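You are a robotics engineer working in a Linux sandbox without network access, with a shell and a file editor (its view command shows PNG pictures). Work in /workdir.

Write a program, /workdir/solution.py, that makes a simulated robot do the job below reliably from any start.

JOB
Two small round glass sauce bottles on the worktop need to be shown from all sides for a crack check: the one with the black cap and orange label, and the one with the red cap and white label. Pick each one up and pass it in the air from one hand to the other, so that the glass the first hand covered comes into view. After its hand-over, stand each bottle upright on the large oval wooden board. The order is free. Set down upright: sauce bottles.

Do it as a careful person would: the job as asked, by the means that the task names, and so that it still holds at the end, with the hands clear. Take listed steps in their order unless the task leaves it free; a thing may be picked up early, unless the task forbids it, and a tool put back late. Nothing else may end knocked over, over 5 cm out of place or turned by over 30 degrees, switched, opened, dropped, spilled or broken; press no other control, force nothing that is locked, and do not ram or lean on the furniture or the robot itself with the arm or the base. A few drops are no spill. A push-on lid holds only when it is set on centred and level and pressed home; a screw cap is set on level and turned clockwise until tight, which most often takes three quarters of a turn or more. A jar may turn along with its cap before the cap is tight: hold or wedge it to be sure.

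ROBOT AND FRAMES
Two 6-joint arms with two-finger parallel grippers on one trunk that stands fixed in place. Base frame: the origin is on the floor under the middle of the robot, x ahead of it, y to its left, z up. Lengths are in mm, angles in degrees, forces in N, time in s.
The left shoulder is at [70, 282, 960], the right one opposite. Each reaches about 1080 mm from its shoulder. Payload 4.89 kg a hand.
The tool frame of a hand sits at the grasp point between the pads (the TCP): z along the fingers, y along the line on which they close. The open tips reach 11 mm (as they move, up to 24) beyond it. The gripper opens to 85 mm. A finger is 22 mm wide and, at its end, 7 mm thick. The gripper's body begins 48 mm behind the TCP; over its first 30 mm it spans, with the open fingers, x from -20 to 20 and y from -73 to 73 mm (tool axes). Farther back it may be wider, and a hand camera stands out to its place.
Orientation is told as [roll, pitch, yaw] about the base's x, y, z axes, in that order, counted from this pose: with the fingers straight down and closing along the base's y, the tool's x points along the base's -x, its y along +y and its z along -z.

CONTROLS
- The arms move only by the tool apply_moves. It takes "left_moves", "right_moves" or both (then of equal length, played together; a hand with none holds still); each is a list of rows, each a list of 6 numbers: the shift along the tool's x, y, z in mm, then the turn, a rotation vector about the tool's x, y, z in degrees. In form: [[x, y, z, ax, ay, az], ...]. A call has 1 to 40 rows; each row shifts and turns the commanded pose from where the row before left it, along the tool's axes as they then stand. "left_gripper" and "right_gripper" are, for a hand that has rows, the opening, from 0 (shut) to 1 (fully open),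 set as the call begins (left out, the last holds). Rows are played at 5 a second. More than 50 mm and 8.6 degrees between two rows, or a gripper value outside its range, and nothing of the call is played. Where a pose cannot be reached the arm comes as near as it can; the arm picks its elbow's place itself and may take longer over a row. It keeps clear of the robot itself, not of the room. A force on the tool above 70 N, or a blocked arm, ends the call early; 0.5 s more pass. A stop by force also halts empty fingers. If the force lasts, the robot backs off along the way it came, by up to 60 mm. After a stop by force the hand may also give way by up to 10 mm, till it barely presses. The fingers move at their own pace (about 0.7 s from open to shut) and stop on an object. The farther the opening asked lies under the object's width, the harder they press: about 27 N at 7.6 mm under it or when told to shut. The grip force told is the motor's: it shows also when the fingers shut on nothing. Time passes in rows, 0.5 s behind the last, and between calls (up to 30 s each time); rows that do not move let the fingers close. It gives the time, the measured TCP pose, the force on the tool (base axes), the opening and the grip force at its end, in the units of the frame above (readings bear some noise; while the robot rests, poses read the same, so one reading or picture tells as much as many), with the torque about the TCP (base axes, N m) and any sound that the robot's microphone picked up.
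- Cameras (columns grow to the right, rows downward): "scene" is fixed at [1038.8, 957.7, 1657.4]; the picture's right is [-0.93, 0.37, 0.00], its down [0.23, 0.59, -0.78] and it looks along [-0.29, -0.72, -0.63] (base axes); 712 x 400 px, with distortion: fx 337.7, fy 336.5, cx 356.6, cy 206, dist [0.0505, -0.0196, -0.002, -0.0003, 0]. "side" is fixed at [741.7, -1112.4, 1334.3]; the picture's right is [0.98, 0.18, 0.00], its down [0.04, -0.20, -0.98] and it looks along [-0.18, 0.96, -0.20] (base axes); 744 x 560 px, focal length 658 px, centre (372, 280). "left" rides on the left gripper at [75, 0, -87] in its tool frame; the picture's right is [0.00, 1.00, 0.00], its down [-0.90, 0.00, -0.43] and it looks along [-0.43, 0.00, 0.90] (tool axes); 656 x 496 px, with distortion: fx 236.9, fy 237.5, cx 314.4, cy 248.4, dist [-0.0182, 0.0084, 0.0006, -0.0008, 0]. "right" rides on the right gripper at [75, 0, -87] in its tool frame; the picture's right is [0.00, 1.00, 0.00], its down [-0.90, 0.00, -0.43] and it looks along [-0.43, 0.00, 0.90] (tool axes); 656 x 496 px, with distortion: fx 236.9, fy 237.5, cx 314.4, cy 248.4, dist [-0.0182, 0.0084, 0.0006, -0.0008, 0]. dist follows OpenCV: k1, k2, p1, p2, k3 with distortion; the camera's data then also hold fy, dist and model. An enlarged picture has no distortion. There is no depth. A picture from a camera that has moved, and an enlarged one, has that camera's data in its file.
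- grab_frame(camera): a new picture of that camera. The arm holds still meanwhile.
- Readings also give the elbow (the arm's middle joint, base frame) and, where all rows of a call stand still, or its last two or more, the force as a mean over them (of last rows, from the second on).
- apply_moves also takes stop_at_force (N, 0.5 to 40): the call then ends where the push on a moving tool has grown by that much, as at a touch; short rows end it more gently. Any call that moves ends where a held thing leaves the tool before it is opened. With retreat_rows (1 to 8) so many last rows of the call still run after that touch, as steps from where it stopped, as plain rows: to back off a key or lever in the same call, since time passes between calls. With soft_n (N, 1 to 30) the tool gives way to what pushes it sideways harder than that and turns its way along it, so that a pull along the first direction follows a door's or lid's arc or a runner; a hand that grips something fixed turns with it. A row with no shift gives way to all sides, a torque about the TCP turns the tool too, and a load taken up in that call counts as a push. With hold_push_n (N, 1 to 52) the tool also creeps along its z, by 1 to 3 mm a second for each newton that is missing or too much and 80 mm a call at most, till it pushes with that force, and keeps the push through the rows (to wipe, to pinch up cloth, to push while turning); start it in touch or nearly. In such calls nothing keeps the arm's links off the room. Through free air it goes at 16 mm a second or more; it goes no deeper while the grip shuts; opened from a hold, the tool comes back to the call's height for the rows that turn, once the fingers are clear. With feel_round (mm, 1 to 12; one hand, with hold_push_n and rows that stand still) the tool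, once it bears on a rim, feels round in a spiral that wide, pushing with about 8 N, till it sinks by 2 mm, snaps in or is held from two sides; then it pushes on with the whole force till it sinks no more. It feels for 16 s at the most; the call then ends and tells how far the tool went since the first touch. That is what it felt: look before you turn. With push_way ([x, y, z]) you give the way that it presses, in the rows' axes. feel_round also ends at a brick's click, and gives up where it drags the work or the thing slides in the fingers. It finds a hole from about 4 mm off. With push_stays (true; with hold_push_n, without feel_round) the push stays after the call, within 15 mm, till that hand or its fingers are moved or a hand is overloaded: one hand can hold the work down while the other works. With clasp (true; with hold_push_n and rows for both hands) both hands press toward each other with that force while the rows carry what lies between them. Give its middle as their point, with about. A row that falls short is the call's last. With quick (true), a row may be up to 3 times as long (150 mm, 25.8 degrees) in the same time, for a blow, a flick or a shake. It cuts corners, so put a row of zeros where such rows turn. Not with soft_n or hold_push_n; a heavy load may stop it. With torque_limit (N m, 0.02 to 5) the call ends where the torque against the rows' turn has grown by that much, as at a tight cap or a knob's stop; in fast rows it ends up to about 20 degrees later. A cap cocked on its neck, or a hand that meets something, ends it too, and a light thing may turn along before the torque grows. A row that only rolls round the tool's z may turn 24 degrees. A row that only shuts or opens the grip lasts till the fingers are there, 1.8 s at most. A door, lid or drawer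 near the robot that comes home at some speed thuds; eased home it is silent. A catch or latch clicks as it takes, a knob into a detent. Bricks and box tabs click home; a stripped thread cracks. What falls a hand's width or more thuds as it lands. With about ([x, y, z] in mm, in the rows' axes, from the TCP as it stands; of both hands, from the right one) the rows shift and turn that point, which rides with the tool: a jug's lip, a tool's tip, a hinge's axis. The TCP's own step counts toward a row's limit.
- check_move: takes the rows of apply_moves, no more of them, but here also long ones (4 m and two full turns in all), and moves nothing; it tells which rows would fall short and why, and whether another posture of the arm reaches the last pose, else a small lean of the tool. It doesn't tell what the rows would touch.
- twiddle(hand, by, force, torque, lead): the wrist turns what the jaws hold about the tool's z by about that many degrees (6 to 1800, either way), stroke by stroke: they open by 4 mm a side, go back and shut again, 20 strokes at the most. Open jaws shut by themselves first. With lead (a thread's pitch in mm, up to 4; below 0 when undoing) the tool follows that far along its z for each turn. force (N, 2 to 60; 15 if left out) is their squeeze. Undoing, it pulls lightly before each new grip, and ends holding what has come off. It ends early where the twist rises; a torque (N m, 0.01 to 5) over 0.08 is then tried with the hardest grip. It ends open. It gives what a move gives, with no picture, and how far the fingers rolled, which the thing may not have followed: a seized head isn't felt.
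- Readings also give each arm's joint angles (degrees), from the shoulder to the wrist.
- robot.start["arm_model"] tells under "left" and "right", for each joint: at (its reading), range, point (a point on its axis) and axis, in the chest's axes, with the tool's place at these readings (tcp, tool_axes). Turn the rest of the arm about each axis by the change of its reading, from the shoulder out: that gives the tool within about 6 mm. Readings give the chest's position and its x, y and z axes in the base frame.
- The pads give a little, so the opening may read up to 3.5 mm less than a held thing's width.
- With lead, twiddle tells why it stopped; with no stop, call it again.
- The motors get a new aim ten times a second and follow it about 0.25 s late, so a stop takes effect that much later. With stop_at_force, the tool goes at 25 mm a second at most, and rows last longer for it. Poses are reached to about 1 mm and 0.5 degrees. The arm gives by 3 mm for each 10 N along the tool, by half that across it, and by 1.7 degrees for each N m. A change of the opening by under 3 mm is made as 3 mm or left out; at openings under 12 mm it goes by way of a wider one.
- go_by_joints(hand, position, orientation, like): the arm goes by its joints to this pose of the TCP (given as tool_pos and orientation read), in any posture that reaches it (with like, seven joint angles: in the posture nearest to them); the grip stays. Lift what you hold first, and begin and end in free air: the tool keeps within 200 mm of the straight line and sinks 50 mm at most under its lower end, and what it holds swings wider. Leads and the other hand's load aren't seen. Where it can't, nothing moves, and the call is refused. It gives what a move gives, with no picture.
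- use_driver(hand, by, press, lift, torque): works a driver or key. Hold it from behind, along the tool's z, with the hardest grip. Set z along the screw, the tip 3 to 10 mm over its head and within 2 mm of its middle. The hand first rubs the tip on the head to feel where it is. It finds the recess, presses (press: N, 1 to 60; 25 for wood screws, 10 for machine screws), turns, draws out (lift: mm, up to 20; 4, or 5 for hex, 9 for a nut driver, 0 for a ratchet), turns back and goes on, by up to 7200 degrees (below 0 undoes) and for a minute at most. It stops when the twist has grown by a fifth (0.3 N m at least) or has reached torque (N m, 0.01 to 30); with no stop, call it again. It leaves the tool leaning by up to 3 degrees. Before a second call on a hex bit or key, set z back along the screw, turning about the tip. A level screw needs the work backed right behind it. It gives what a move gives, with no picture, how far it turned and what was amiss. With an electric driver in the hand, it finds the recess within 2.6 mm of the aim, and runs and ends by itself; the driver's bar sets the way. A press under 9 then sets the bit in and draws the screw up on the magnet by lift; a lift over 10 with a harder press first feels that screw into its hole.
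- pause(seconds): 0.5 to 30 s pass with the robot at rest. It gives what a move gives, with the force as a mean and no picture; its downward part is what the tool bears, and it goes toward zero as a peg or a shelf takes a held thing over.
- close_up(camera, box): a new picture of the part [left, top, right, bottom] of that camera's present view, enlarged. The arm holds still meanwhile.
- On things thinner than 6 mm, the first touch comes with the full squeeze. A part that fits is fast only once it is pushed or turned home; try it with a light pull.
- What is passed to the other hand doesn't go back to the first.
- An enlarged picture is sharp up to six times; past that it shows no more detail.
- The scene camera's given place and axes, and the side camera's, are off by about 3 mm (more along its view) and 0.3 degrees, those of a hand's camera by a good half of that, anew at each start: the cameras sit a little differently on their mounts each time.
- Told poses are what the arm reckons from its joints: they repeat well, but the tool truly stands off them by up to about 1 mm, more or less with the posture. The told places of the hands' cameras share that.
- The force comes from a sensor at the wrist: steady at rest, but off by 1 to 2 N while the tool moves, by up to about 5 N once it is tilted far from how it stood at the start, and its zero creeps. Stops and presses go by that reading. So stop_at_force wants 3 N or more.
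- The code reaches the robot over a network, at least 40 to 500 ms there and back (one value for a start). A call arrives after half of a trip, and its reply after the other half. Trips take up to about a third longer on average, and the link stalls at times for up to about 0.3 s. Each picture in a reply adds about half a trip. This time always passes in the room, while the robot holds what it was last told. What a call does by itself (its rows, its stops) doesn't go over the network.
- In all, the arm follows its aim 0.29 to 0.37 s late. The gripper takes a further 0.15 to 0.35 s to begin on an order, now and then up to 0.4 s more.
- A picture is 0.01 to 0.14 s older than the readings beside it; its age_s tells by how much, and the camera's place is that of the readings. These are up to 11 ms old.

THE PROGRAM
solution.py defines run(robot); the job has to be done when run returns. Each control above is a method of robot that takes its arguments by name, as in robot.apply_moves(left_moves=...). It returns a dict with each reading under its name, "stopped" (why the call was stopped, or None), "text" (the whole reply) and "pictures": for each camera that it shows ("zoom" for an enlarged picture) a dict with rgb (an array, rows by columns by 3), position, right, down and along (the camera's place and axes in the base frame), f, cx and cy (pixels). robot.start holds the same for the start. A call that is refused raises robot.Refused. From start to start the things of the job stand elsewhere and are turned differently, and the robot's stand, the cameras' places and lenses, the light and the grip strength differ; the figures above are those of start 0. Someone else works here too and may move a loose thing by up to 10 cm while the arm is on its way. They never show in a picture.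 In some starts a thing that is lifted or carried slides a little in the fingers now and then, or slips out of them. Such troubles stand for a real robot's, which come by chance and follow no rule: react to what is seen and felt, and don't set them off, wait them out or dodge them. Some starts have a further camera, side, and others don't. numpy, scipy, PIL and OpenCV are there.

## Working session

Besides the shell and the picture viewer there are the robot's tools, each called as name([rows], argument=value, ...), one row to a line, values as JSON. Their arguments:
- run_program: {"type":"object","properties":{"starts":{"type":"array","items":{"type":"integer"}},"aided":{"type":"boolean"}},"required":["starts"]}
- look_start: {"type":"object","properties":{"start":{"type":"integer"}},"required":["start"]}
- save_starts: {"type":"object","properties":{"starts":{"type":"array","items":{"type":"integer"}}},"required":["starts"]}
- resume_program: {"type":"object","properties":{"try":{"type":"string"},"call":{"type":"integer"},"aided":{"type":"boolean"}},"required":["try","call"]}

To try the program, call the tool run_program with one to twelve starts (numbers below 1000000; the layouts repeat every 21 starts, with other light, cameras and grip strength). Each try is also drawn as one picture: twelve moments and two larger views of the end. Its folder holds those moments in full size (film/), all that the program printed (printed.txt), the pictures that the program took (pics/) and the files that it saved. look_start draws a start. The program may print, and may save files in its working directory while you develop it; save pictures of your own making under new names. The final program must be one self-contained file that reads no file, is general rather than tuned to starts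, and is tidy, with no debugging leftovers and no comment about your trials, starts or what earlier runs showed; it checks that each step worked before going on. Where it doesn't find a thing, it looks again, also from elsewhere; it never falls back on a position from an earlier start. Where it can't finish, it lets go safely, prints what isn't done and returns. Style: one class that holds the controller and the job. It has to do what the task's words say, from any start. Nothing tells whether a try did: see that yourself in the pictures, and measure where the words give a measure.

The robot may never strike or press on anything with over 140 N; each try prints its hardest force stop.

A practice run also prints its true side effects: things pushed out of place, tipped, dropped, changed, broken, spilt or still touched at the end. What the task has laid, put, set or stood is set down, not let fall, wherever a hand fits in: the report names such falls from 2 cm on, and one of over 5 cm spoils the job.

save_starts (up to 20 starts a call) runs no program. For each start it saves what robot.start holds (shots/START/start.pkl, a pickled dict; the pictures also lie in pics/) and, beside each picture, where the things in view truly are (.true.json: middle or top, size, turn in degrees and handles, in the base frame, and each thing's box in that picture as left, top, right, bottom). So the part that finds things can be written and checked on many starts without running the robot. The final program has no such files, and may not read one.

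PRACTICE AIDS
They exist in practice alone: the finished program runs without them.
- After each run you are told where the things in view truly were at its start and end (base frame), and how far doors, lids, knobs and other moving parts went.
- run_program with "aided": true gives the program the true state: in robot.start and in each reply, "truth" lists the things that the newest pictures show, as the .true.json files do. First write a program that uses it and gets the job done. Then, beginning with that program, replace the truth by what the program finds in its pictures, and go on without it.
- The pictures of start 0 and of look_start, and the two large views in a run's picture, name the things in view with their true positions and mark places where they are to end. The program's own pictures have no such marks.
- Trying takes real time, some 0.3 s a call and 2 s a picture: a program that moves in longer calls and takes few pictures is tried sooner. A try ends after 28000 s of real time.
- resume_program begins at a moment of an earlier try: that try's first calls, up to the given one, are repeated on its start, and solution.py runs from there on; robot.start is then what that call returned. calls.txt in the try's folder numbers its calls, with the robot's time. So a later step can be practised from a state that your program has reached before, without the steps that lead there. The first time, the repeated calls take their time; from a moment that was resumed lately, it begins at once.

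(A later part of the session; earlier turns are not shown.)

```bash
cd /workdir; ls; ls runs | tail -10; wc -l src/*.py; cat build.sh; cat src/a_head.py src/b_vision.py
```

```text
aid1.py
build.sh
det.py
ev.py
ex1.py
final.py
kin.py
mv.py
my
pics
runs
sheet.py
shots
solution.py
src
start0
summ.py
t1.py
t2.py
t3.py
t4.py
t5.py
t6.py
t7.py
vis.py
006_start17
006_start18
006_start19
006_start20
006_start21
006_start22
006_start23
006_start24
007_start19
007_start3
   50 src/a_head.py
  208 src/b_vision.py
  124 src/c_geom.py
  474 src/d_job.py
   32 src/z_debug.py
  888 total
cd /workdir; cat src/a_head.py src/b_vision.py src/c_geom.py src/d_job.py > final.py
if [ "$1" = final ]; then cp final.py solution.py; else cat final.py src/z_debug.py $1 > solution.py; fi
python3 -c "import solution"
"""Pass two sauce bottles from hand to hand and stand them on the oval board.

The right hand takes a bottle by its upper body, the left hand takes it over by
its lower body and sets it down. Things are found by fitting their outline and
colours to the pictures. Lengths are in mm, angles in degrees.
"""
from contextlib import suppress
from itertools import product
from types import SimpleNamespace

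import cv2
import numpy as np
from scipy.spatial.transform import Rotation

UP = np.array([0.0, 0.0, 1.0])
FLAT = np.array([1.0, 1.0, 0.0])
HANDS = ("right", "left")

WORKTOP = 900.0
BOARD_TOP = 926.0
BOARD_HALF = np.array([330.0, 151.0])
CAP_RADIUS, CAP_HEIGHT = 14.9, 24.0

# Heights over the foot: where the round body ends, the top, and the two places to grip.
BOTTLES = (
    dict(name="chilli sauce bottle", cap="red", radius=25.0, body=100.0, top=160.0,
         upper_grip=78.0, lower_grip=33.0),
    dict(name="brown sauce bottle", cap="black", radius=23.0, body=120.0, top=190.0,
         upper_grip=90.0, lower_grip=42.0),
)

# Pairs of places (x, y, z, yaw, pitch) from which a hand's camera overlooks the worktop.
LOOKOUTS = (
    dict(right=(600, -400, 1190, 22, 32), left=(560, 230, 1200, -5, 45)),
    dict(right=(620, -200, 1190, 5, 32), left=(640, 170, 1200, -38, 32)),
)
OTHER_LOOKOUTS = (
    dict(right=(700, -560, 1220, 35, 35), left=(620, 420, 1240, -25, 40)),
    dict(right=(520, -300, 1240, 10, 45), left=(740, 80, 1230, -45, 35)),
)
PARKING = dict(right=(540, -380, 1200, 10, 25), left=(540, 380, 1200, -10, 25))

CAMERA_UP_JOINTS = [0, 0, 0, 100, -20, -90, 0]
FULL_OPENING = 85.0
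CARRY_HEIGHT = BOARD_TOP + 42  # of a carried bottle's foot
OVERPASS = 1210.0              # a hand at this height passes over the bottles
TAKING_PITCH = 22.0            # lets the lower hand's housing clear the board
GOOD_MATCH = 1.0
ROUNDS = 10


# ------------------------------------------------------------------ pictures

def unit(vectors):
    return vectors / np.linalg.norm(vectors, axis=-1, keepdims=True)


def ramp(values, zero, one):
    return np.clip((values - zero) / (one - zero), 0, 1)


def project(picture, points):
    """Pixel places of points in the base frame; those behind the camera fall far outside."""
    rays = points - picture["position"]
    depth = np.maximum(rays @ picture["along"], 1.0)
    x, y = rays @ picture["right"] / depth, rays @ picture["down"] / depth
    if "dist" in picture:
        k1, k2, p1, p2, k3 = picture["dist"]
        r2 = np.minimum(x * x + y * y, 4.0)
        gain = 1 + r2 * (k1 + r2 * (k2 + r2 * k3))
        x, y = (x * gain + 2 * p1 * x * y + p2 * (r2 + 2 * x * x),
                y * gain + 2 * p2 * x * y + p1 * (r2 + 2 * y * y))
    return np.stack([picture["cx"] + picture["f"] * x,
                     picture["cy"] + picture.get("fy", picture["f"]) * y], axis=-1)


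def sample(layer, pixels):
    """Values of a layer at pixel places. Layers are zero along their border."""
    columns = np.clip(pixels[..., 0] + 0.5, 0, layer.shape[1] - 1).astype(int)
    rows = np.clip(pixels[..., 1] + 0.5, 0, layer.shape[0] - 1).astype(int)
    return layer[rows, columns]


def make_view(picture, hidden=()):
    """Edge and colour layers of a picture, blank in the hulls of the hidden point sets."""
    rgb = cv2.GaussianBlur(picture["rgb"].astype(np.float32), (0, 0), 1.0)
    seen = np.zeros(rgb.shape[:2], np.float32)
    seen[2:-2, 2:-2] = 1
    for points in hidden:
        cv2.fillConvexPoly(seen, cv2.convexHull(project(picture, points).astype(np.int32)), 0)

    # Each edge is kept as a vector at twice its angle, so that its polarity drops out.
    level = np.log(rgb + 20)
    dx, dy = cv2.Scharr(level, -1, 1, 0) / 32, cv2.Scharr(level, -1, 0, 1) / 32
    xx, yy, xy = (dx * dx).sum(2), (dy * dy).sum(2), (dx * dy).sum(2)
    scale = np.sqrt((xx + yy + 1e-9) * (cv2.dilate(xx + yy, np.ones((5, 5))) + 0.04 ** 2))
    edges = np.dstack([(xx - yy) / scale, 2 * xy / scale]) * seen[..., None]

    # Brightness is taken relative to the wood, which evens out the exposure.
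    red, green, blue = (rgb + 4).transpose(2, 0, 1)
    hue = green / red
    woody = ramp(hue, 0.3, 0.38) * ramp(hue, 0.85, 0.75) * ramp(blue / green, 0.7, 0.55)
    light = np.maximum(red, green) / (np.median(red[woody > 0.9]) if woody.mean() > 0.03 else 120)
    layers = dict(red=ramp(hue, 0.42, 0.28) * ramp(light, 0.5, 0.8),
                  black=ramp(light, 0.9, 0.6) * ramp(blue / red, 0.4, 0.6) * ramp(hue, 0.55, 0.7),
                  dark=ramp(light, 0.75, 0.45),
                  wood=woody * ramp(light, 0.3, 0.55),
                  woody=woody, hue=np.log(hue))
    return SimpleNamespace(picture=picture, seen=seen, edges=edges, blurred={},
                           **{name: layer * seen for name, layer in layers.items()})


def bottle_cues(view, bottle, feet, axes, blur):
    """For each pose of a bottle, the cues for it in a view: (mean value, share seen)."""
    camera = view.picture["position"]
    eye = ((camera - feet) * axes).sum(1, keepdims=True)
    front = camera - feet - eye * axes
    distance = np.linalg.norm(front, axis=1, keepdims=True)
    front = front / distance
    side = np.cross(axes, front)
    sigma = max(1, round(blur * view.picture["f"] / np.median(distance)))
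    if sigma not in view.blurred:
        view.blurred[sigma] = (cv2.GaussianBlur(view.edges, (0, 0), sigma)
                               * view.seen[..., None] * np.sqrt(sigma))

    def surface(height, radius, angle):
        height, radius, angle = (np.atleast_2d(v)[..., None] for v in (height, radius, angle))
        return project(view.picture, feet[:, None] + height * axes[:, None] + radius
                       * (np.cos(angle) * front[:, None] + np.sin(angle) * side[:, None]))

    def edge(*lines):
        steps = np.concatenate([np.diff(line, axis=1) for line in lines], axis=1)
        middles = np.concatenate([(line[:, 1:] + line[:, :-1]) / 2 for line in lines], axis=1)
        (dx, dy), found = np.moveaxis(steps, 2, 0), sample(view.blurred[sigma], middles)
        agreement = ((dy * dy - dx * dx) * found[..., 0] - 2 * dx * dy * found[..., 1])
        return (agreement / (dx * dx + dy * dy + 1e-9)).mean(1), sample(view.seen, middles).mean(1)

    def flanks(low, low_radius, high, high_radius):
        heights, radii = np.linspace(low, high, 7), np.linspace(low_radius, high_radius, 7)
        slope = (high_radius - low_radius) / (high - low)
        angles = np.arccos(np.clip((radii - slope * (heights - eye)) / distance, -1, 1))
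        return edge(surface(heights, radii, angles), surface(heights, radii, -angles))

    def rim(height, radius, far):
        return edge(surface(height, radius, np.linspace(-1.1, 1.1, 8) + np.pi * far))

    def patch(layer, heights, radius, angles):
        heights, angles = (grid.ravel() for grid in np.meshgrid(heights, angles))
        pixels = surface(heights, radius, angles)
        return sample(layer, pixels).mean(1), sample(view.seen, pixels).mean(1)

    radius, body, top = bottle.radius - 1, bottle.body, bottle.top  # the sauce shows, not the glass
    neck, cap_colour = top - CAP_HEIGHT, getattr(view, bottle.cap)
    cap_heights, face, beside = top - np.array([4, 12, 21]), [-0.7, 0, 0.7], [-1.5, 1.5]
    return dict(
        lower_body=flanks(4, radius, body / 2, radius),
        upper_body=flanks(body / 2, radius, body, radius),
        shoulder=flanks(body + 5, radius - 0.7, neck - 6, 12.7),
        cap_sides=flanks(neck + 2, CAP_RADIUS, top - 3, CAP_RADIUS),
        cap_top=rim(top, CAP_RADIUS - 0.3, eye > top),
        cap_bottom=rim(neck, CAP_RADIUS, eye < neck),
        foot=rim(2, radius - 0.5, eye < 0),
        cap_colour=patch(cap_colour, cap_heights, CAP_RADIUS, face),
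        beside_cap=patch(cap_colour, cap_heights, CAP_RADIUS + 7, beside),
        red_body=patch(view.red, [body + 15, body + 25], 18, face),
        sauce=patch(view.dark, np.linspace(84, body, 3), radius, face),
        dark_foot=patch(view.dark, [4], radius, np.linspace(-0.7, 0.7, 5)),
        wood_around=patch(view.wood, [0, 20, 40], radius + 10, beside))


# For each cue: its weight, and the value at which it speaks neither for nor against.
CUES = dict(lower_body=(1.3, 0.3), upper_body=(1.4, 0.3), shoulder=(1.2, 0.3),
            cap_sides=(1.2, 0.3), cap_top=(1.2, 0.15), cap_bottom=(0.5, 0.05), foot=(1.1, 0.25),
            cap_colour=(0.9, 0.5), beside_cap=(-0.2, 0.4), red_body=(-0.5, 0.3), sauce=(0.5, 0.7),
            dark_foot=(0.5, 0.6), wood_around=(0.3, 0.6))


def bottle_score(views, bottle, feet, axes, blur):
    """Evidence for each pose, as a mean over the views that show it; 2 is a good match."""
    total = shown = 0
    for view in views:
        for name, (value, seen) in bottle_cues(view, bottle, feet, axes, blur).items():
            weight, neutral = CUES[name]
            total = total + weight * (value - neutral * seen)
            shown = shown + seen / len(CUES)
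    return total / np.maximum(shown, min(len(views), 2))


def maximise(score, spread, blurs, count):
    """Cross-entropy search round zero for the offsets that score(offsets, blur) likes best."""
    random = np.random.default_rng(0)
    spread = np.asarray(spread, float)
    trials = random.uniform(-1, 1, (4 * count, len(spread))) * spread
    for blur in blurs:
        scores = score(trials, blur)
        best = trials[np.argsort(-scores)[:count // 20]]
        jitter = random.normal(size=(count, len(spread))) * (0.6 * best.std(0) + 0.01 * spread)
        trials = np.vstack([best, np.clip(np.repeat(best, 20, 0) + jitter, -spread, spread)])
    return best[0], scores.max()


def fit_bottle(views, bottle, foot, axis, shift, lean=(0, 0, 0), pivot=0.0, frame=np.eye(3)):
    """Best (foot, axis, score) near a pose.

    It may shift and lean by so much along the frame's axes; pivot is the height it leans about.
    """
    def poses(offsets):
        axes = unit(axis + offsets[..., 3:] @ frame.T)
        return foot + offsets[..., :3] @ frame.T + pivot * (axis - axes), axes

    finest = 0.7 if len(views) == 1 else 2.0  # two cameras disagree by some millimetres
    best, score = maximise(lambda offsets, blur: bottle_score(views, bottle, *poses(offsets), blur),
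                           [*shift, *lean], np.maximum([3, 3, 2, 2, 1.3, 1.3, 0, 0], finest),
                           600 if any(lean) else 200)
    return *poses(best), score


def find_bottle(views, bottle, feet, axes, count=3):
    """The likeliest distinct poses among the given ones, refined, the best first."""
    parts = np.array_split(np.arange(len(feet)), len(feet) // 5000 + 1)
    scores = np.concatenate([bottle_score(views, bottle, feet[i], axes[i], 3) for i in parts])
    found = []
    for _ in range(count):
        best = np.argmax(scores)
        lean = (0, 0, 0) if axes[best, 2] else (0.15, 0.15, 0.05)
        found.append(fit_bottle(views, bottle, feet[best], axes[best], (10, 10, 4), lean,
                                bottle.top / 2))
        scores[np.linalg.norm(feet - feet[best], axis=1) < 20] = -np.inf
    return sorted(found, key=lambda pose: -pose[2])


def board_score(views, poses, margin):
    """Evidence for each (x, y, turn): inside its rim the board is yellower than the worktop."""
    angles = np.linspace(0, 2 * np.pi, 60, endpoint=False)
    turn = np.exp(1j * np.radians(poses[:, 2:]))

    def ring(grow):
        local = (BOARD_HALF[1] + grow) * np.cos(angles) + 1j * (BOARD_HALF[0] + grow) * np.sin(angles)
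        places = poses[:, :1] + 1j * poses[:, 1:2] + turn * local
        return np.stack([places.real, places.imag, np.full(places.shape, BOARD_TOP)], axis=-1)

    total, inside, outside = 0, ring(-margin), ring(margin)
    for view in views:
        inner, outer = project(view.picture, inside), project(view.picture, outside)
        step = np.clip((sample(view.hue, inner) - sample(view.hue, outer)) / 0.15, -1, 1)
        total = total + (step * sample(view.woody, inner) * sample(view.woody, outer)).mean(1)
    return total / len(views)


def find_board(views):
    """Best (x, y, turn) of the board, and its score."""
    grid = np.mgrid[600:960:16, -400:620:16, -30:31:10].reshape(3, -1).T.astype(float)
    rough = grid[np.argmax(np.concatenate([board_score(views, part, 22)
                                           for part in np.array_split(grid, 4)]))]
    best, score = maximise(lambda offsets, margin: board_score(views, rough + offsets, margin),
                           (30, 30, 10), (20, 16, 12, 12, 12), 100)
    return rough + best, score
```

```bash
cd /workdir; cat src/c_geom.py src/z_debug.py
```

```text
# ------------------------------------------------------------------ poses and shapes
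# A pose is a pair of the tool's place and a matrix whose columns are its axes.

FINGERS_DOWN = np.diag([-1.0, 1.0, -1.0])


def other_hand(hand):
    return HANDS[hand == HANDS[0]]


def heading(yaw):
    return np.array([np.cos(np.radians(yaw)), np.sin(np.radians(yaw)), 0.0])


def bearing(vector):
    return np.degrees(np.arctan2(vector[1], vector[0]))


def aim(yaw, pitch):
    """Tool axes with the camera on top and the fingers pointing to yaw, pitch below level."""
    along = np.cos(np.radians(pitch)) * heading(yaw) - np.sin(np.radians(pitch)) * UP
    closing = heading(yaw - 90)
    return np.column_stack([np.cross(closing, along), closing, along])


def pose_at(x, y, z, yaw, pitch):
    return np.array([x, y, z], float), aim(yaw, pitch)


def shifted(pose, back=0.0, up=0.0):
    """The pose drawn back from where the fingers point, on the level, and raised."""
    place, axes = pose
    return place - back * np.cross(UP, axes[:, 1]) + up * UP, axes


def between(start, goal, shares):
    turn = Rotation.from_matrix(start[1].T @ goal[1]).as_rotvec()
    return [(start[0] + share * (goal[0] - start[0]),
             start[1] @ Rotation.from_rotvec(share * turn).as_matrix()) for share in shares]


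def span(start, goal):
    """The length of a move, with a degree counted as 6 mm."""
    turn = np.degrees(Rotation.from_matrix(start[1].T @ goal[1]).magnitude())
    return max(np.linalg.norm(goal[0] - start[0]), 6 * turn)


def chain(start, end, radius, count):
    """Spheres (x, y, z, radius) along a line."""
    return np.column_stack([np.linspace(start, end, count), np.full(count, radius)])


def hand_spheres(pose, opening):
    half = opening / 2
    parts = [chain((0, 0, -125), (0, 0, -260), 42, 6), chain((0, 0, -70), (0, 0, -95), 22, 2),
             [(80, 0, -99, 20), (-40, 0, -104, 22)]]
    for sign in (1, -1):
        parts += [chain((x, sign * (half + 4), 14), (x, sign * (half + 4), -25), 5, 6) for x in (-7, 7)]
        parts.append(chain((0, sign * (half + 14), -40), (0, sign * 52, -88), 17, 4))
    spheres = np.vstack(parts)
    spheres[:, :3] = pose[0] + spheres[:, :3] @ pose[1].T
    return spheres


def finger_hulls(pose, opening):
    """Corner points of the parts of a gripper that show in its own camera."""
    def corners(xs, ys, zs):
        return [(x, y, z) for x in xs for y in ys for z in zs]

    half = opening / 2
    parts = [corners((-12, 12), (-40, 40), (-80, -46))]
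    for s in (1, -1):
        parts.append(corners((-12, 12), (s * (half - 1), s * (half + 9)), (-28, 25 - half / 3.3)))
        parts.append(corners((-18, 18), (s * (half - 4), s * (half + 32)), (-36, -28))
                     + corners((-18, 18), (s * 5, s * 70), (-75,)))
    return [pose[0] + np.array(part) @ pose[1].T for part in parts]


def bottle_spheres(bottle, foot, axis):
    radius = bottle.radius
    return np.vstack([chain(foot + radius * axis, foot + bottle.body * axis, radius + 1, 7),
                      chain(foot + bottle.body * axis, foot + (bottle.top - 10) * axis, 18, 5)])


def gap(spheres, others):
    distances = np.linalg.norm(spheres[:, None, :3] - others[None, :, :3], axis=2)
    return (distances - spheres[:, 3:] - others[:, 3]).min(initial=np.inf)


def measure_arm(model, chest):
    """The lengths of an arm, from its joints' axes."""
    points, axes = np.array(model["point"]), np.array(model["axis"])
    return SimpleNamespace(
        base=points[0] + chest, inward=-np.sign(points[0, 1]),
        upper=np.linalg.norm(np.cross(points[3] - points[1], axes[1])),
        fore=np.linalg.norm(np.cross(points[4] - points[3], axes[1])),
        offset=abs((points[5] - points[0]) @ axes[1]),
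        wrist=abs((points[6] - points[5]) @ axes[5]),
        hand=abs((model["tcp"] - points[5]) @ axes[6]))


def arm_spheres(arm, pose):
    """The forearm and wrist, with the wrist above the hand; None where the pose is out of reach."""
    along = pose[1][:, 2]
    wrist = pose[0] - arm.hand * along
    distance = np.linalg.norm((wrist - arm.base) * FLAT)
    if distance < 2 * arm.offset:
        return None
    yaw = bearing(wrist - arm.base) - arm.inward * np.degrees(np.arcsin(arm.offset / distance))
    lateral = heading(yaw + 90)
    hinge = np.cross(along, lateral)
    if np.linalg.norm(hinge) < 0.3:
        return None
    knuckle = wrist + arm.wrist * unit(hinge)
    fore_end = knuckle - arm.inward * arm.offset * lateral
    length, outward = np.linalg.norm(fore_end - arm.base), unit(fore_end - arm.base)
    if length > arm.upper + arm.fore - 3:
        return None
    part = (arm.upper ** 2 - arm.fore ** 2 + length ** 2) / (2 * length)
    elbow = arm.base + part * outward + np.sqrt(arm.upper ** 2 - part ** 2) * np.cross(outward, lateral)
    return np.vstack([chain(elbow, fore_end, 64, 10), chain(fore_end, knuckle, 62, 4),
                      chain(knuckle, wrist, 45, 4)])


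# ---- development logging
import pickle as _pk, traceback as _tb, inspect as _in
_OUT=[];_PICS=[]
def _log(*a): _OUT.append(' '.join(map(str,a)))
def _i(v): return '['+','.join('%.0f'%x for x in v)+']'
_fit=fit_bottle
def fit_bottle(views,bottle,*a,**k):
    r=_fit(views,bottle,*a,**k)
    who=[f.function for f in _in.stack(0)[1:4]]
    _log('    fit',bottle.cap,'/'.join(w for w in who if w not in('run','handle')),_i(r[0]),'lean',_i(np.degrees(r[1][:2])),'%.2f'%r[2]);return r
_fb=find_board
def find_board(v):
    r=_fb(v);_log('    board',_i(r[0]),'%.2f'%r[1]);return r
class Dbg(BottleJob):
    def call(s,control,**a):
        r=super().call(control,**a);s.n=getattr(s,'n',0)+1
        who='/'.join(f.function for f in _in.stack(0)[1:6] if f.function not in('run','handle','push','move','views_of','view','<listcomp>','<module>','main'))
        R=s.readings
        if r['pictures']:
            p=dict(next(iter(r['pictures'].values())));p['rgb']=cv2.imencode('.png',p['rgb'])[1]
            _PICS.append(dict(n=s.n,tag=who,cam=a['camera'],pic=p,truth=r.get('truth'),st={k:v for k,v in R.items() if k.startswith(('left','right'))}))
        else:
            t=' '.join(f"{t['name'][:2]}{_i(np.array(t['centre'])-[0,0,t['size'][2]/2])}t{t['tilt']}" for t in r.get('truth') or [] if 'sauce bottle' in t['name'] or 'wood board' in t['name'])
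            ex=[l[:110] for l in r['text'].split('\n') if not l.startswith(('left_','right_','chest','time_s','left joints','right joints'))]
            _log(s.n,'%.1f'%R['time_s'],who+':',t,*[f"| {h[0].upper()}{_i(R[h+'_tool_pos'])} w{R[h+'_grip_width']} f{R[h+'_gripper_force']:.0f} F{_i(R[h+'_contact_force'])}" for h in HANDS],ex or '')
        return r
    def let_go(s):
        _log('!!!',_tb.format_exc().strip().split('\n')[-1]);super().let_go()
def run(robot):
    try: Dbg(robot).run()
    finally: open('log.txt','w').write('\n'.join(_OUT)+'\n');_pk.dump(_PICS,open('log.pkl','wb'))
```

```bash
cd /workdir; cat src/d_job.py
```

```text
class BottleJob:
    """The controller and the job. A step that doesn't work out raises RuntimeError."""

    def __init__(self, robot):
        self.robot = robot
        self.readings = dict(robot.start)
        chest = np.array(robot.start["chest position"])
        self.arms = {hand: measure_arm(robot.start["arm_model"][hand], chest) for hand in HANDS}
        self.board = None
        # foot and axis are None while the place is unknown; taker is the hand it was passed to.
        self.bottles = [SimpleNamespace(**shape, foot=None, axis=None, taker=None, done=False)
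                        for shape in BOTTLES]
        # What each hand holds, with the bottle's foot and axis in the tool's frame.
        self.holds = {}

    # -------------------------------------------------------------- moving

    def call(self, control, **arguments):
        try:
            reply = getattr(self.robot, control)(**arguments)
        except self.robot.Refused as refusal:
            raise RuntimeError(f"{control} was refused: {refusal}") from refusal
        self.readings.update(reply)
        return reply

    def pose(self, hand):
        turn = Rotation.from_euler("xyz", self.readings[f"{hand}_orientation"], degrees=True)
        return np.array(self.readings[f"{hand}_tool_pos"]), turn.as_matrix() @ FINGERS_DOWN

    def opening(self, hand):
        return self.readings[f"{hand}_grip_width"]

    def push(self, hand, goal, speed, **options):
        """One straight move that eases in and out; gives why it was stopped, if it was."""
        start = self.pose(hand)
        count = int(np.clip(np.ceil(span(start, goal) * np.pi / 2 / (speed * 0.2)), 2, 40))
        poses = between(start, goal, (1 - np.cos(np.linspace(0, np.pi, count + 1))) / 2)
        rows = [[*(axes.T @ (next_place - place)),
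                 *Rotation.from_matrix(axes.T @ next_axes).as_rotvec(degrees=True)]
                for (place, axes), (next_place, next_axes) in zip(poses, poses[1:])]
        return self.call("apply_moves", **{f"{hand}_moves": np.round(rows, 4).tolist()},
                         **options)["stopped"]

    def move(self, hand, goal, speed=120, **options):
        stopped = self.push(hand, goal, speed, **options)
        if stopped or span(self.pose(hand), goal) > 12:
            raise RuntimeError(f"the {hand} hand did not arrive: {stopped or 'out of reach'}")

    def grip(self, hand, opening):
        self.call("apply_moves", **{f"{hand}_moves": [[0] * 6],
                                    f"{hand}_gripper": opening / FULL_OPENING})

    def clearance(self, hand, poses, obstacles, opening=FULL_OPENING):
        """The least gap of an arm and its load to the obstacles; -inf if a pose is out of reach."""
        least = np.inf
        for pose in poses:
            arm = arm_spheres(self.arms[hand], pose)
            if arm is None:
                return -np.inf
            parts = [arm, hand_spheres(pose, opening)]
            if hand in self.holds:
                parts.append(bottle_spheres(self.holds[hand].bottle, *self.load_at(hand, pose)))
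            least = min(least, gap(np.vstack(parts), obstacles))
        return least

    def obstacles(self, without=None):
        return np.vstack([np.empty((0, 4))] + [bottle_spheres(b, b.foot, b.axis) for b in self.bottles
                                               if b.foot is not None and b is not without])

    def travel(self, hand, goal):
        """Go to a pose on the shortest way that is clear of the bottles and the other arm."""
        start, hold, other = self.pose(hand), self.holds.get(hand), self.pose(other_hand(hand))
        if span(start, goal) < 4:
            return
        other_arm = arm_spheres(self.arms[other_hand(hand)], other)
        obstacles = np.vstack([self.obstacles(hold and hold.bottle), hand_spheres(other, FULL_OPENING),
                               *([] if other_arm is None else [other_arm])])

        def room(route):
            poses = [pose for a, b in zip(route, route[1:])
                     for pose in between(a, b, np.linspace(0, 1, int(span(a, b) / 20) + 2))]
            return self.clearance(hand, poses[1:], obstacles, self.opening(hand))

        def detours(pose):
            return [[], [shifted(pose, back=90)], [shifted(pose, up=max(0, OVERPASS - pose[0][2]))],
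                    [shifted(pose, back=90, up=max(0, OVERPASS - pose[0][2]))]]

        routes = [[start, *first, *last, goal] for first in detours(start) for last in detours(goal)]
        routes.sort(key=lambda route: sum(map(span, route, route[1:])) + 40 * len(route))
        enough = min(25, self.clearance(hand, [goal], obstacles, self.opening(hand)) - 3)
        route = next((route for route in routes if room(route) >= max(enough, 3)), None)
        route = route or max(routes, key=room)
        if room(route) < 3:
            raise RuntimeError(f"the {hand} hand has no clear way")
        for pose in route[1:]:
            self.move(hand, pose, 120 if hold else 230)
            if hold:
                self.check_width(hand)

    def go_by_joints(self, hand, pose, like):
        turn = Rotation.from_matrix(pose[1] @ FINGERS_DOWN).as_euler("xyz", degrees=True)
        stopped = self.call("go_by_joints", hand=hand, position=pose[0].tolist(),
                            orientation=turn.tolist(), like=like)["stopped"]
        if stopped or span(self.pose(hand), pose) > 12:
            raise RuntimeError(f"the {hand} arm did not change its posture: {stopped}")

    def camera_is_up(self, hand):
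        return self.readings[f"{hand}_joint angles"][5] < 0

    def raise_cameras(self):
        """Turn both wrists over, so that a level hand has its camera and its wrist on top."""
        for places in (LOOKOUTS[0], LOOKOUTS[0], PARKING, LOOKOUTS[1]):
            for hand in HANDS:
                if not self.camera_is_up(hand):
                    with suppress(RuntimeError):
                        self.go_by_joints(hand, pose_at(*places[hand]), CAMERA_UP_JOINTS)
        if not all(map(self.camera_is_up, HANDS)):
            raise RuntimeError("a wrist could not be turned over")

    # -------------------------------------------------------------- seeing

    def view(self, camera, spheres=None):
        """A new view from a hand's camera, enlarged to the spheres if they are small in it."""
        pose, box = self.pose(camera), None
        if spheres is not None:
            lens = self.lens(camera)
            pixels = project(lens, spheres[:, :3])
            size = np.array(lens["rgb"].shape[1::-1])
            reach = (spheres[:, 3] * lens["f"] / np.linalg.norm(spheres[:, :3] - pose[0], axis=1)).max()
            half = np.max((np.ptp(pixels, axis=0) / 2 + reach + 10) / size) * size
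            middle = np.clip((pixels.min(0) + pixels.max(0)) / 2, half, size - half)
            if half[0] < 0.4 * size[0]:
                box = np.concatenate([middle - half, middle + half]).astype(int).tolist()
        if box:
            picture = self.call("close_up", camera=camera, box=box)["pictures"]["zoom"]
        else:
            picture = self.call("grab_frame", camera=camera)["pictures"][camera]
        return make_view(picture, finger_hulls(pose, self.opening(camera)))

    def lens(self, hand):
        """The data that a picture of the hand's camera would have now."""
        first = self.robot.start
        turn = Rotation.from_euler("xyz", first[f"{hand}_orientation"], degrees=True).as_matrix()
        (place, axes), lens = self.pose(hand), dict(first["pictures"][hand])
        change = axes @ (turn @ FINGERS_DOWN).T
        lens["position"] = place + change @ (lens["position"] - first[f"{hand}_tool_pos"])
        lens.update({name: change @ lens[name] for name in ("right", "down", "along")})
        return lens

    def views_of(self, bottle, foot, axis, margin, cameras=HANDS):
        spheres = bottle_spheres(bottle, foot, axis) + (0, 0, 0, margin)
        return [self.view(camera, spheres) for camera in cameras]

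    def board_radius(self, places, inset=0.0):
        """Below 1 for places that lie on the board, at least inset from its rim."""
        offsets = places[..., :2] - self.board[:2]
        along, across = offsets @ heading(self.board[2] + 90)[:2], offsets @ heading(self.board[2])[:2]
        return np.hypot(along / (BOARD_HALF[0] - inset), across / (BOARD_HALF[1] - inset))

    def board_place(self, along, across, height):
        return (np.array([*self.board[:2], height]) + along * heading(self.board[2] + 90)
                + across * heading(self.board[2]))

    def ground(self, places):
        return np.where(self.board_radius(places) < 1, BOARD_TOP, WORKTOP)

    def standing_poses(self, bottle, low, high, step):
        """Feet and axes of all the ways to stand in an area, but for where the other bottle is."""
        places = np.mgrid[low[0]:high[0]:step, low[1]:high[1]:step].reshape(2, -1).T
        for other in self.bottles:
            if other is not bottle and other.foot is not None:
                places = places[np.linalg.norm(places - other.foot[:2], axis=1) > 40]
        return np.column_stack([places, self.ground(places)]), np.tile(UP, (len(places), 1))

    def locate_board(self, views):
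        scene = make_view(self.call("grab_frame", camera="scene")["pictures"]["scene"])
        board, score = find_board([*views, scene])
        if score < 0.12:
            raise RuntimeError("the board is not to be seen")
        self.board = board

    def survey(self, lookouts):
        """Find the board and the bottles: first in wide pictures, then in enlarged ones."""
        views = []
        for places in lookouts:
            for hand in HANDS:
                self.travel(hand, pose_at(*places[hand]))
            views += [self.view(hand) for hand in HANDS]
        self.locate_board(views)
        for bottle in self.bottles:
            bottle.foot = bottle.axis = None
        for bottle in self.bottles:
            poses = self.standing_poses(bottle, (560, -650), (1140, 650), 5.0)
            for foot, axis, _ in find_bottle(views, bottle, *poses):
                close = self.views_of(bottle, foot, axis, 20)
                foot, axis, score = fit_bottle(views[:-2] + close, bottle, foot, axis, (10, 10, 4))
                if score > GOOD_MATCH:
                    bottle.foot, bottle.axis = foot, axis
                    foot[2] = self.ground(foot)
                    break

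    def find_again(self, bottle):
        """Look for a standing bottle round its last place with both hands; gives how far it is off."""
        views = self.views_of(bottle, bottle.foot, bottle.axis, 70)
        poses = self.standing_poses(bottle, bottle.foot - 110, bottle.foot + 110, 3.0)
        foot, _, score = find_bottle(views, bottle, *poses, count=2)[0]
        if score < GOOD_MATCH:
            raise RuntimeError(f"the {bottle.name} is no longer where it was")
        foot[2] = self.ground(foot)
        change, bottle.foot = np.linalg.norm(foot - bottle.foot), foot
        return change

    # -------------------------------------------------------------- holding

    def load_at(self, hand, pose):
        """Foot and axis of what the hand holds, were the hand at that pose."""
        hold = self.holds[hand]
        return pose[0] + pose[1] @ hold.foot, pose[1] @ hold.axis

    def note_hold(self, hand, bottle, foot, axis):
        """Keep how a bottle sits in a hand; across the fingers the pads centre and square it."""
        place, axes = self.pose(hand)
        self.holds[hand] = SimpleNamespace(bottle=bottle, foot=(foot - place) @ axes * (1, 0, 1),
                                           axis=unit(axis @ axes * (1, 0, 1)))

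    def grip_height(self, hand):
        return -self.holds[hand].foot @ self.holds[hand].axis

    def upright_pose(self, hand, foot, yaw):
        """The hand's pose in which its bottle is upright with the foot at that place."""
        hold = self.holds[hand]
        axes = aim(yaw, np.degrees(np.arctan2(-hold.axis[2], hold.axis[0])))
        return foot - axes @ hold.foot, axes

    def check_width(self, hand):
        bottle = self.holds[hand].bottle
        bottle.foot, bottle.axis = self.load_at(hand, self.pose(hand))
        if abs(self.opening(hand) - 2 * bottle.radius + 1) > 4:
            raise RuntimeError(f"the {hand} hand does not hold the {bottle.name} by its body")

    def check_hold(self, hand, cameras):
        """See how the bottle now sits in the hand: it may have slid or swung between the pads."""
        self.check_width(hand)
        bottle, closing = self.holds[hand].bottle, self.pose(hand)[1][:, 1]
        frame = np.column_stack([np.cross(bottle.axis, closing), closing, bottle.axis])
        height, lower = self.grip_height(hand), bottle.foot - 18 * bottle.axis
        foot, axis, score = fit_bottle(self.views_of(bottle, lower, bottle.axis, 30, cameras), bottle,
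                                       lower, bottle.axis, (10, 4, 26), (0.25, 0.02, 0), height + 18, frame)
        if score < GOOD_MATCH:
            raise RuntimeError(f"the {bottle.name} is not where the {hand} hand should hold it")
        # What is smaller than the cameras' own errors is no change.
        middle = bottle.foot + height * bottle.axis
        change = (foot + height * axis - middle) @ frame * (1, 0, 1)
        axis = axis if np.linalg.norm(axis - bottle.axis) > 0.07 else bottle.axis
        self.note_hold(hand, bottle, middle + frame @ (change * (abs(change) > 4)) - height * axis, axis)
        self.check_width(hand)
        if self.grip_height(hand) > bottle.body - 4:
            raise RuntimeError(f"the {bottle.name} has slid down in the {hand} hand")

    def lower(self, hand, surface):
        """Go down until the bottle rests on something; gives whether it does."""
        for _ in range(4):
            start = self.pose(hand)
            over = self.load_at(hand, start)[0][2] - surface
            stopped = self.push(hand, shifted(start, up=-max(over, 0) - 12), 30, stop_at_force=4)
            if not stopped or self.opening(hand) < 10:
                return False
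            sunk = start[0][2] - self.pose(hand)[0][2]
            if sunk < 3 or sunk > over - 5:  # an early stop counts once it repeats
                return True
        return False

    def release(self, hand):
        """Open the hand and draw it straight back."""
        self.grip(hand, FULL_OPENING)
        if self.opening(hand) < FULL_OPENING - 6:
            raise RuntimeError(f"the {hand} hand did not open")
        self.holds.pop(hand, None)
        self.withdraw(hand)

    def withdraw(self, hand):
        place, axes = self.pose(hand)
        self.move(hand, (place - 120 * axes[:, 2], axes))

    # -------------------------------------------------------------- the steps of the job

    def plan_pick(self, hand, bottle):
        """The best grasp on a standing bottle's upper body and its merit, or None."""
        target, obstacles = bottle.foot + bottle.upper_grip * UP, self.obstacles(bottle)
        straight, plans = bearing(target - self.arms[hand].base), []
        for turn in range(-30, 31, 5):
            for pitch, short in ((8, 3), (4, 3), (0, 3), (0, 8), (0, 13)):
                grasp = shifted((target, aim(straight + turn, pitch)), back=short)
                way = [shifted(grasp, back=back) for back in range(0, 171, 17)] + [shifted(grasp, 5, 30)]
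                room = self.clearance(hand, way, obstacles, 2 * bottle.radius + 26)
                if room > -np.inf:
                    if room > 2:
                        plans.append((grasp, min(room, 22) - 0.35 * abs(turn) + 0.3 * pitch - 0.5 * short))
                    break
        return max(plans, key=lambda plan: plan[1], default=None)

    def approach(self, hand, bottle):
        """Bring the open fingers round a standing bottle, looking at it again on the way."""
        def grasp():
            plan = self.plan_pick(hand, bottle)
            if plan is None:
                raise RuntimeError(f"the {hand} hand has no way to the {bottle.name}")
            return plan[0]

        for _ in range(4):
            self.travel(hand, shifted(grasp(), back=170, up=35))
            if self.find_again(bottle) > 12:
                continue
            goal, foot = grasp(), bottle.foot
            self.grip(hand, 2 * bottle.radius + 26)
            self.move(hand, shifted(goal, back=62))
            if self.find_again(bottle) < 12:
                goal = goal[0] + (bottle.foot - foot) / 2, goal[1]
                bottle.foot = (bottle.foot + foot) / 2
                self.move(hand, goal, 60, stop_at_force=8)
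                foot = bottle.foot
                if self.find_again(bottle) < 12:
                    bottle.foot = foot
                    return
            self.withdraw(hand)
        raise RuntimeError(f"the {bottle.name} does not keep its place")

    def pick(self, hand, bottle):
        """Take a standing bottle and bring it out over the free front of the worktop."""
        self.approach(hand, bottle)
        self.grip(hand, 0)
        self.note_hold(hand, bottle, bottle.foot, UP)
        self.check_width(hand)
        self.move(hand, shifted(self.pose(hand), 5, 30), 60)
        self.check_hold(hand, [hand])
        self.move(hand, shifted(self.pose(hand), 20, max(0, CARRY_HEIGHT - bottle.foot[2])), 60)
        self.check_hold(hand, [hand])
        deep = bottle.foot[0] - self.board[0] - 70
        if deep > 10:
            self.move(hand, shifted(self.pose(hand), back=deep))
            self.check_width(hand)

    def taking_pose(self, bottle, foot, axis, yaw):
        return foot + bottle.lower_grip * axis, aim(yaw, TAKING_PITCH)

    def plan_meeting(self, giver, taker, bottle):
        """Where over the board the hands meet: the bottle's foot and the two hands' yaws."""
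        side, obstacles, plans = self.arms[giver].inward, self.obstacles(bottle), []
        for along, across, rise, turn in product((170, 110, 220), (15, -25), (0, 30, 60), (0, 14)):
            foot = self.board_place(-side * along, across, CARRY_HEIGHT + rise)
            middle = bearing(foot) + side * turn
            yaws = middle + side * 60, middle - side * 60
            giving = self.upright_pose(giver, foot, yaws[0])
            taking = self.taking_pose(bottle, foot, UP, yaws[1])
            room = min(self.clearance(hand, [shifted(pose, back) for back in (0, 65, 130)], obstacles)
                       for hand, pose in ((giver, giving), (taker, taking)))
            cost = 0.3 * rise + 0.1 * turn + 0.04 * abs(along - 170) + 0.05 * abs(across - 15)
            plans.append((min(room, 35) - cost, room, foot, *yaws))
        _, room, *plan = max(plans, key=lambda plan: plan[0])
        if room < 8:
            raise RuntimeError("there is no room for the hand-over")
        return plan

    def hand_over(self, giver, taker, bottle):
        """The taker grips below the giver, which then uncovers its part of the glass."""
        foot, giver_yaw, taker_yaw = self.plan_meeting(giver, taker, bottle)
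        self.travel(giver, self.upright_pose(giver, foot, giver_yaw))
        self.grip(taker, FULL_OPENING)
        self.travel(taker, shifted(self.taking_pose(bottle, foot, UP, taker_yaw), 130, 50))
        for _ in range(3):
            self.check_hold(giver, HANDS)
            if span(self.pose(giver), self.upright_pose(giver, foot, giver_yaw)) < 12:
                break
            self.move(giver, self.upright_pose(giver, foot, giver_yaw), 60)
        self.move(taker, self.taking_pose(bottle, bottle.foot, bottle.axis, taker_yaw), 100)
        self.check_width(giver)
        self.grip(taker, 0)
        if (abs(self.opening(taker) - 2 * bottle.radius + 1) > 4
                or self.readings[f"{taker}_gripper_force"] < 10):
            raise RuntimeError(f"the {taker} hand got no firm hold of the {bottle.name}")
        self.note_hold(taker, bottle, bottle.foot, bottle.axis)
        self.release(giver)
        self.check_hold(taker, [giver])
        bottle.taker = taker

    def plan_standing(self, hand, bottle):
        """A free spot near the board's middle and the hand's yaw there."""
        side, obstacles, plans = self.arms[hand].inward, self.obstacles(bottle), []
        spots = ((-75, 45), (85, -15), (-75, -30), (85, 45), (0, 0), (150, 0), (-150, 0))
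        for (rank, (along, across)), turn in product(enumerate(spots), (0, 20, 40, -15)):
            foot = self.board_place(side * along, across, BOARD_TOP)
            yaw = bearing(foot - self.arms[hand].base) + side * turn
            pose = self.upright_pose(hand, foot, yaw)
            room = self.clearance(hand, [pose, shifted(pose, up=42), shifted(pose, 110, 40)], obstacles)
            plans.append((min(room, 50) - 3 * rank - 0.1 * abs(turn), room, foot, yaw))
        _, room, *plan = max(plans, key=lambda plan: plan[0])
        if room < 8:
            raise RuntimeError("there is no free spot on the board")
        return plan

    def stand_on_board(self, hand, bottle):
        self.locate_board([self.view(camera) for camera in HANDS])
        foot, yaw = self.plan_standing(hand, bottle)
        self.travel(hand, self.upright_pose(hand, foot + (CARRY_HEIGHT - BOARD_TOP) * UP, yaw))
        self.check_hold(hand, [other_hand(hand)])
        pose = self.upright_pose(hand, foot + 18 * UP, yaw)
        self.move(hand, pose, 60)
        if not self.lower(hand, BOARD_TOP):
            raise RuntimeError(f"the {bottle.name} did not meet the board")
        self.check_width(hand)
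        bottle.foot[2] = BOARD_TOP
        self.release(hand)
        self.find_again(bottle)
        bottle.done = True

    def handle(self, hand, bottle):
        self.pick(hand, bottle)
        if hand != bottle.taker:
            self.hand_over(hand, other_hand(hand), bottle)
        self.stand_on_board(bottle.taker, bottle)

    def next_task(self):
        """The hand and the bottle to go on with: the grasp with the most room, front first."""
        tasks = []
        for bottle, hand in product(self.bottles, HANDS):
            plan = None if bottle.done or bottle.foot is None else self.plan_pick(hand, bottle)
            if plan:
                distance = np.linalg.norm(bottle.foot - self.arms[hand].base)
                tasks.append((plan[1] - 0.1 * distance + 100 * (hand == bottle.taker), hand, bottle))
        return max(tasks, key=lambda task: task[0])[1:] if tasks else None

    def let_go(self):
        """After a mishap: set down what is held where it is, and draw the hands back."""
        for hand in sorted(HANDS, key=lambda hand: hand in self.holds):
            with suppress(RuntimeError):
                if hand in self.holds and len(self.holds) == 1 and self.opening(hand) > 10:
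                    self.lower(hand, WORKTOP)
                if hand in self.holds or gap(hand_spheres(self.pose(hand), FULL_OPENING), self.obstacles()) < 25:
                    self.release(hand)
        self.holds.clear()

    def review(self):
        """A bottle stays done only while it is seen standing well inside the board's rim."""
        for bottle in self.bottles:
            bottle.done = bool(bottle.done and bottle.foot is not None and bottle.axis[2] > 0.9
                               and self.board_radius(bottle.foot, bottle.radius + 15) < 1)

    def run(self):
        lookouts = LOOKOUTS
        for _ in range(ROUNDS):
            try:
                self.raise_cameras()
                self.survey(lookouts)
                if any(bottle.foot is None for bottle in self.bottles):
                    self.survey(OTHER_LOOKOUTS)
                self.review()
                task = self.next_task()
                if task is None:
                    break
                self.handle(*task)
            except RuntimeError as mishap:
                print(f"Starting over, as {mishap}.")
                self.let_go()
        for hand in HANDS:
            with suppress(RuntimeError):
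                self.travel(hand, pose_at(*PARKING[hand]))
        for bottle in self.bottles:
            print(f"{bottle.name}: " + ("handed over and standing on the board" if bottle.done else
                                        "NOT DONE"))


def run(robot):
    BottleJob(robot).run()
```

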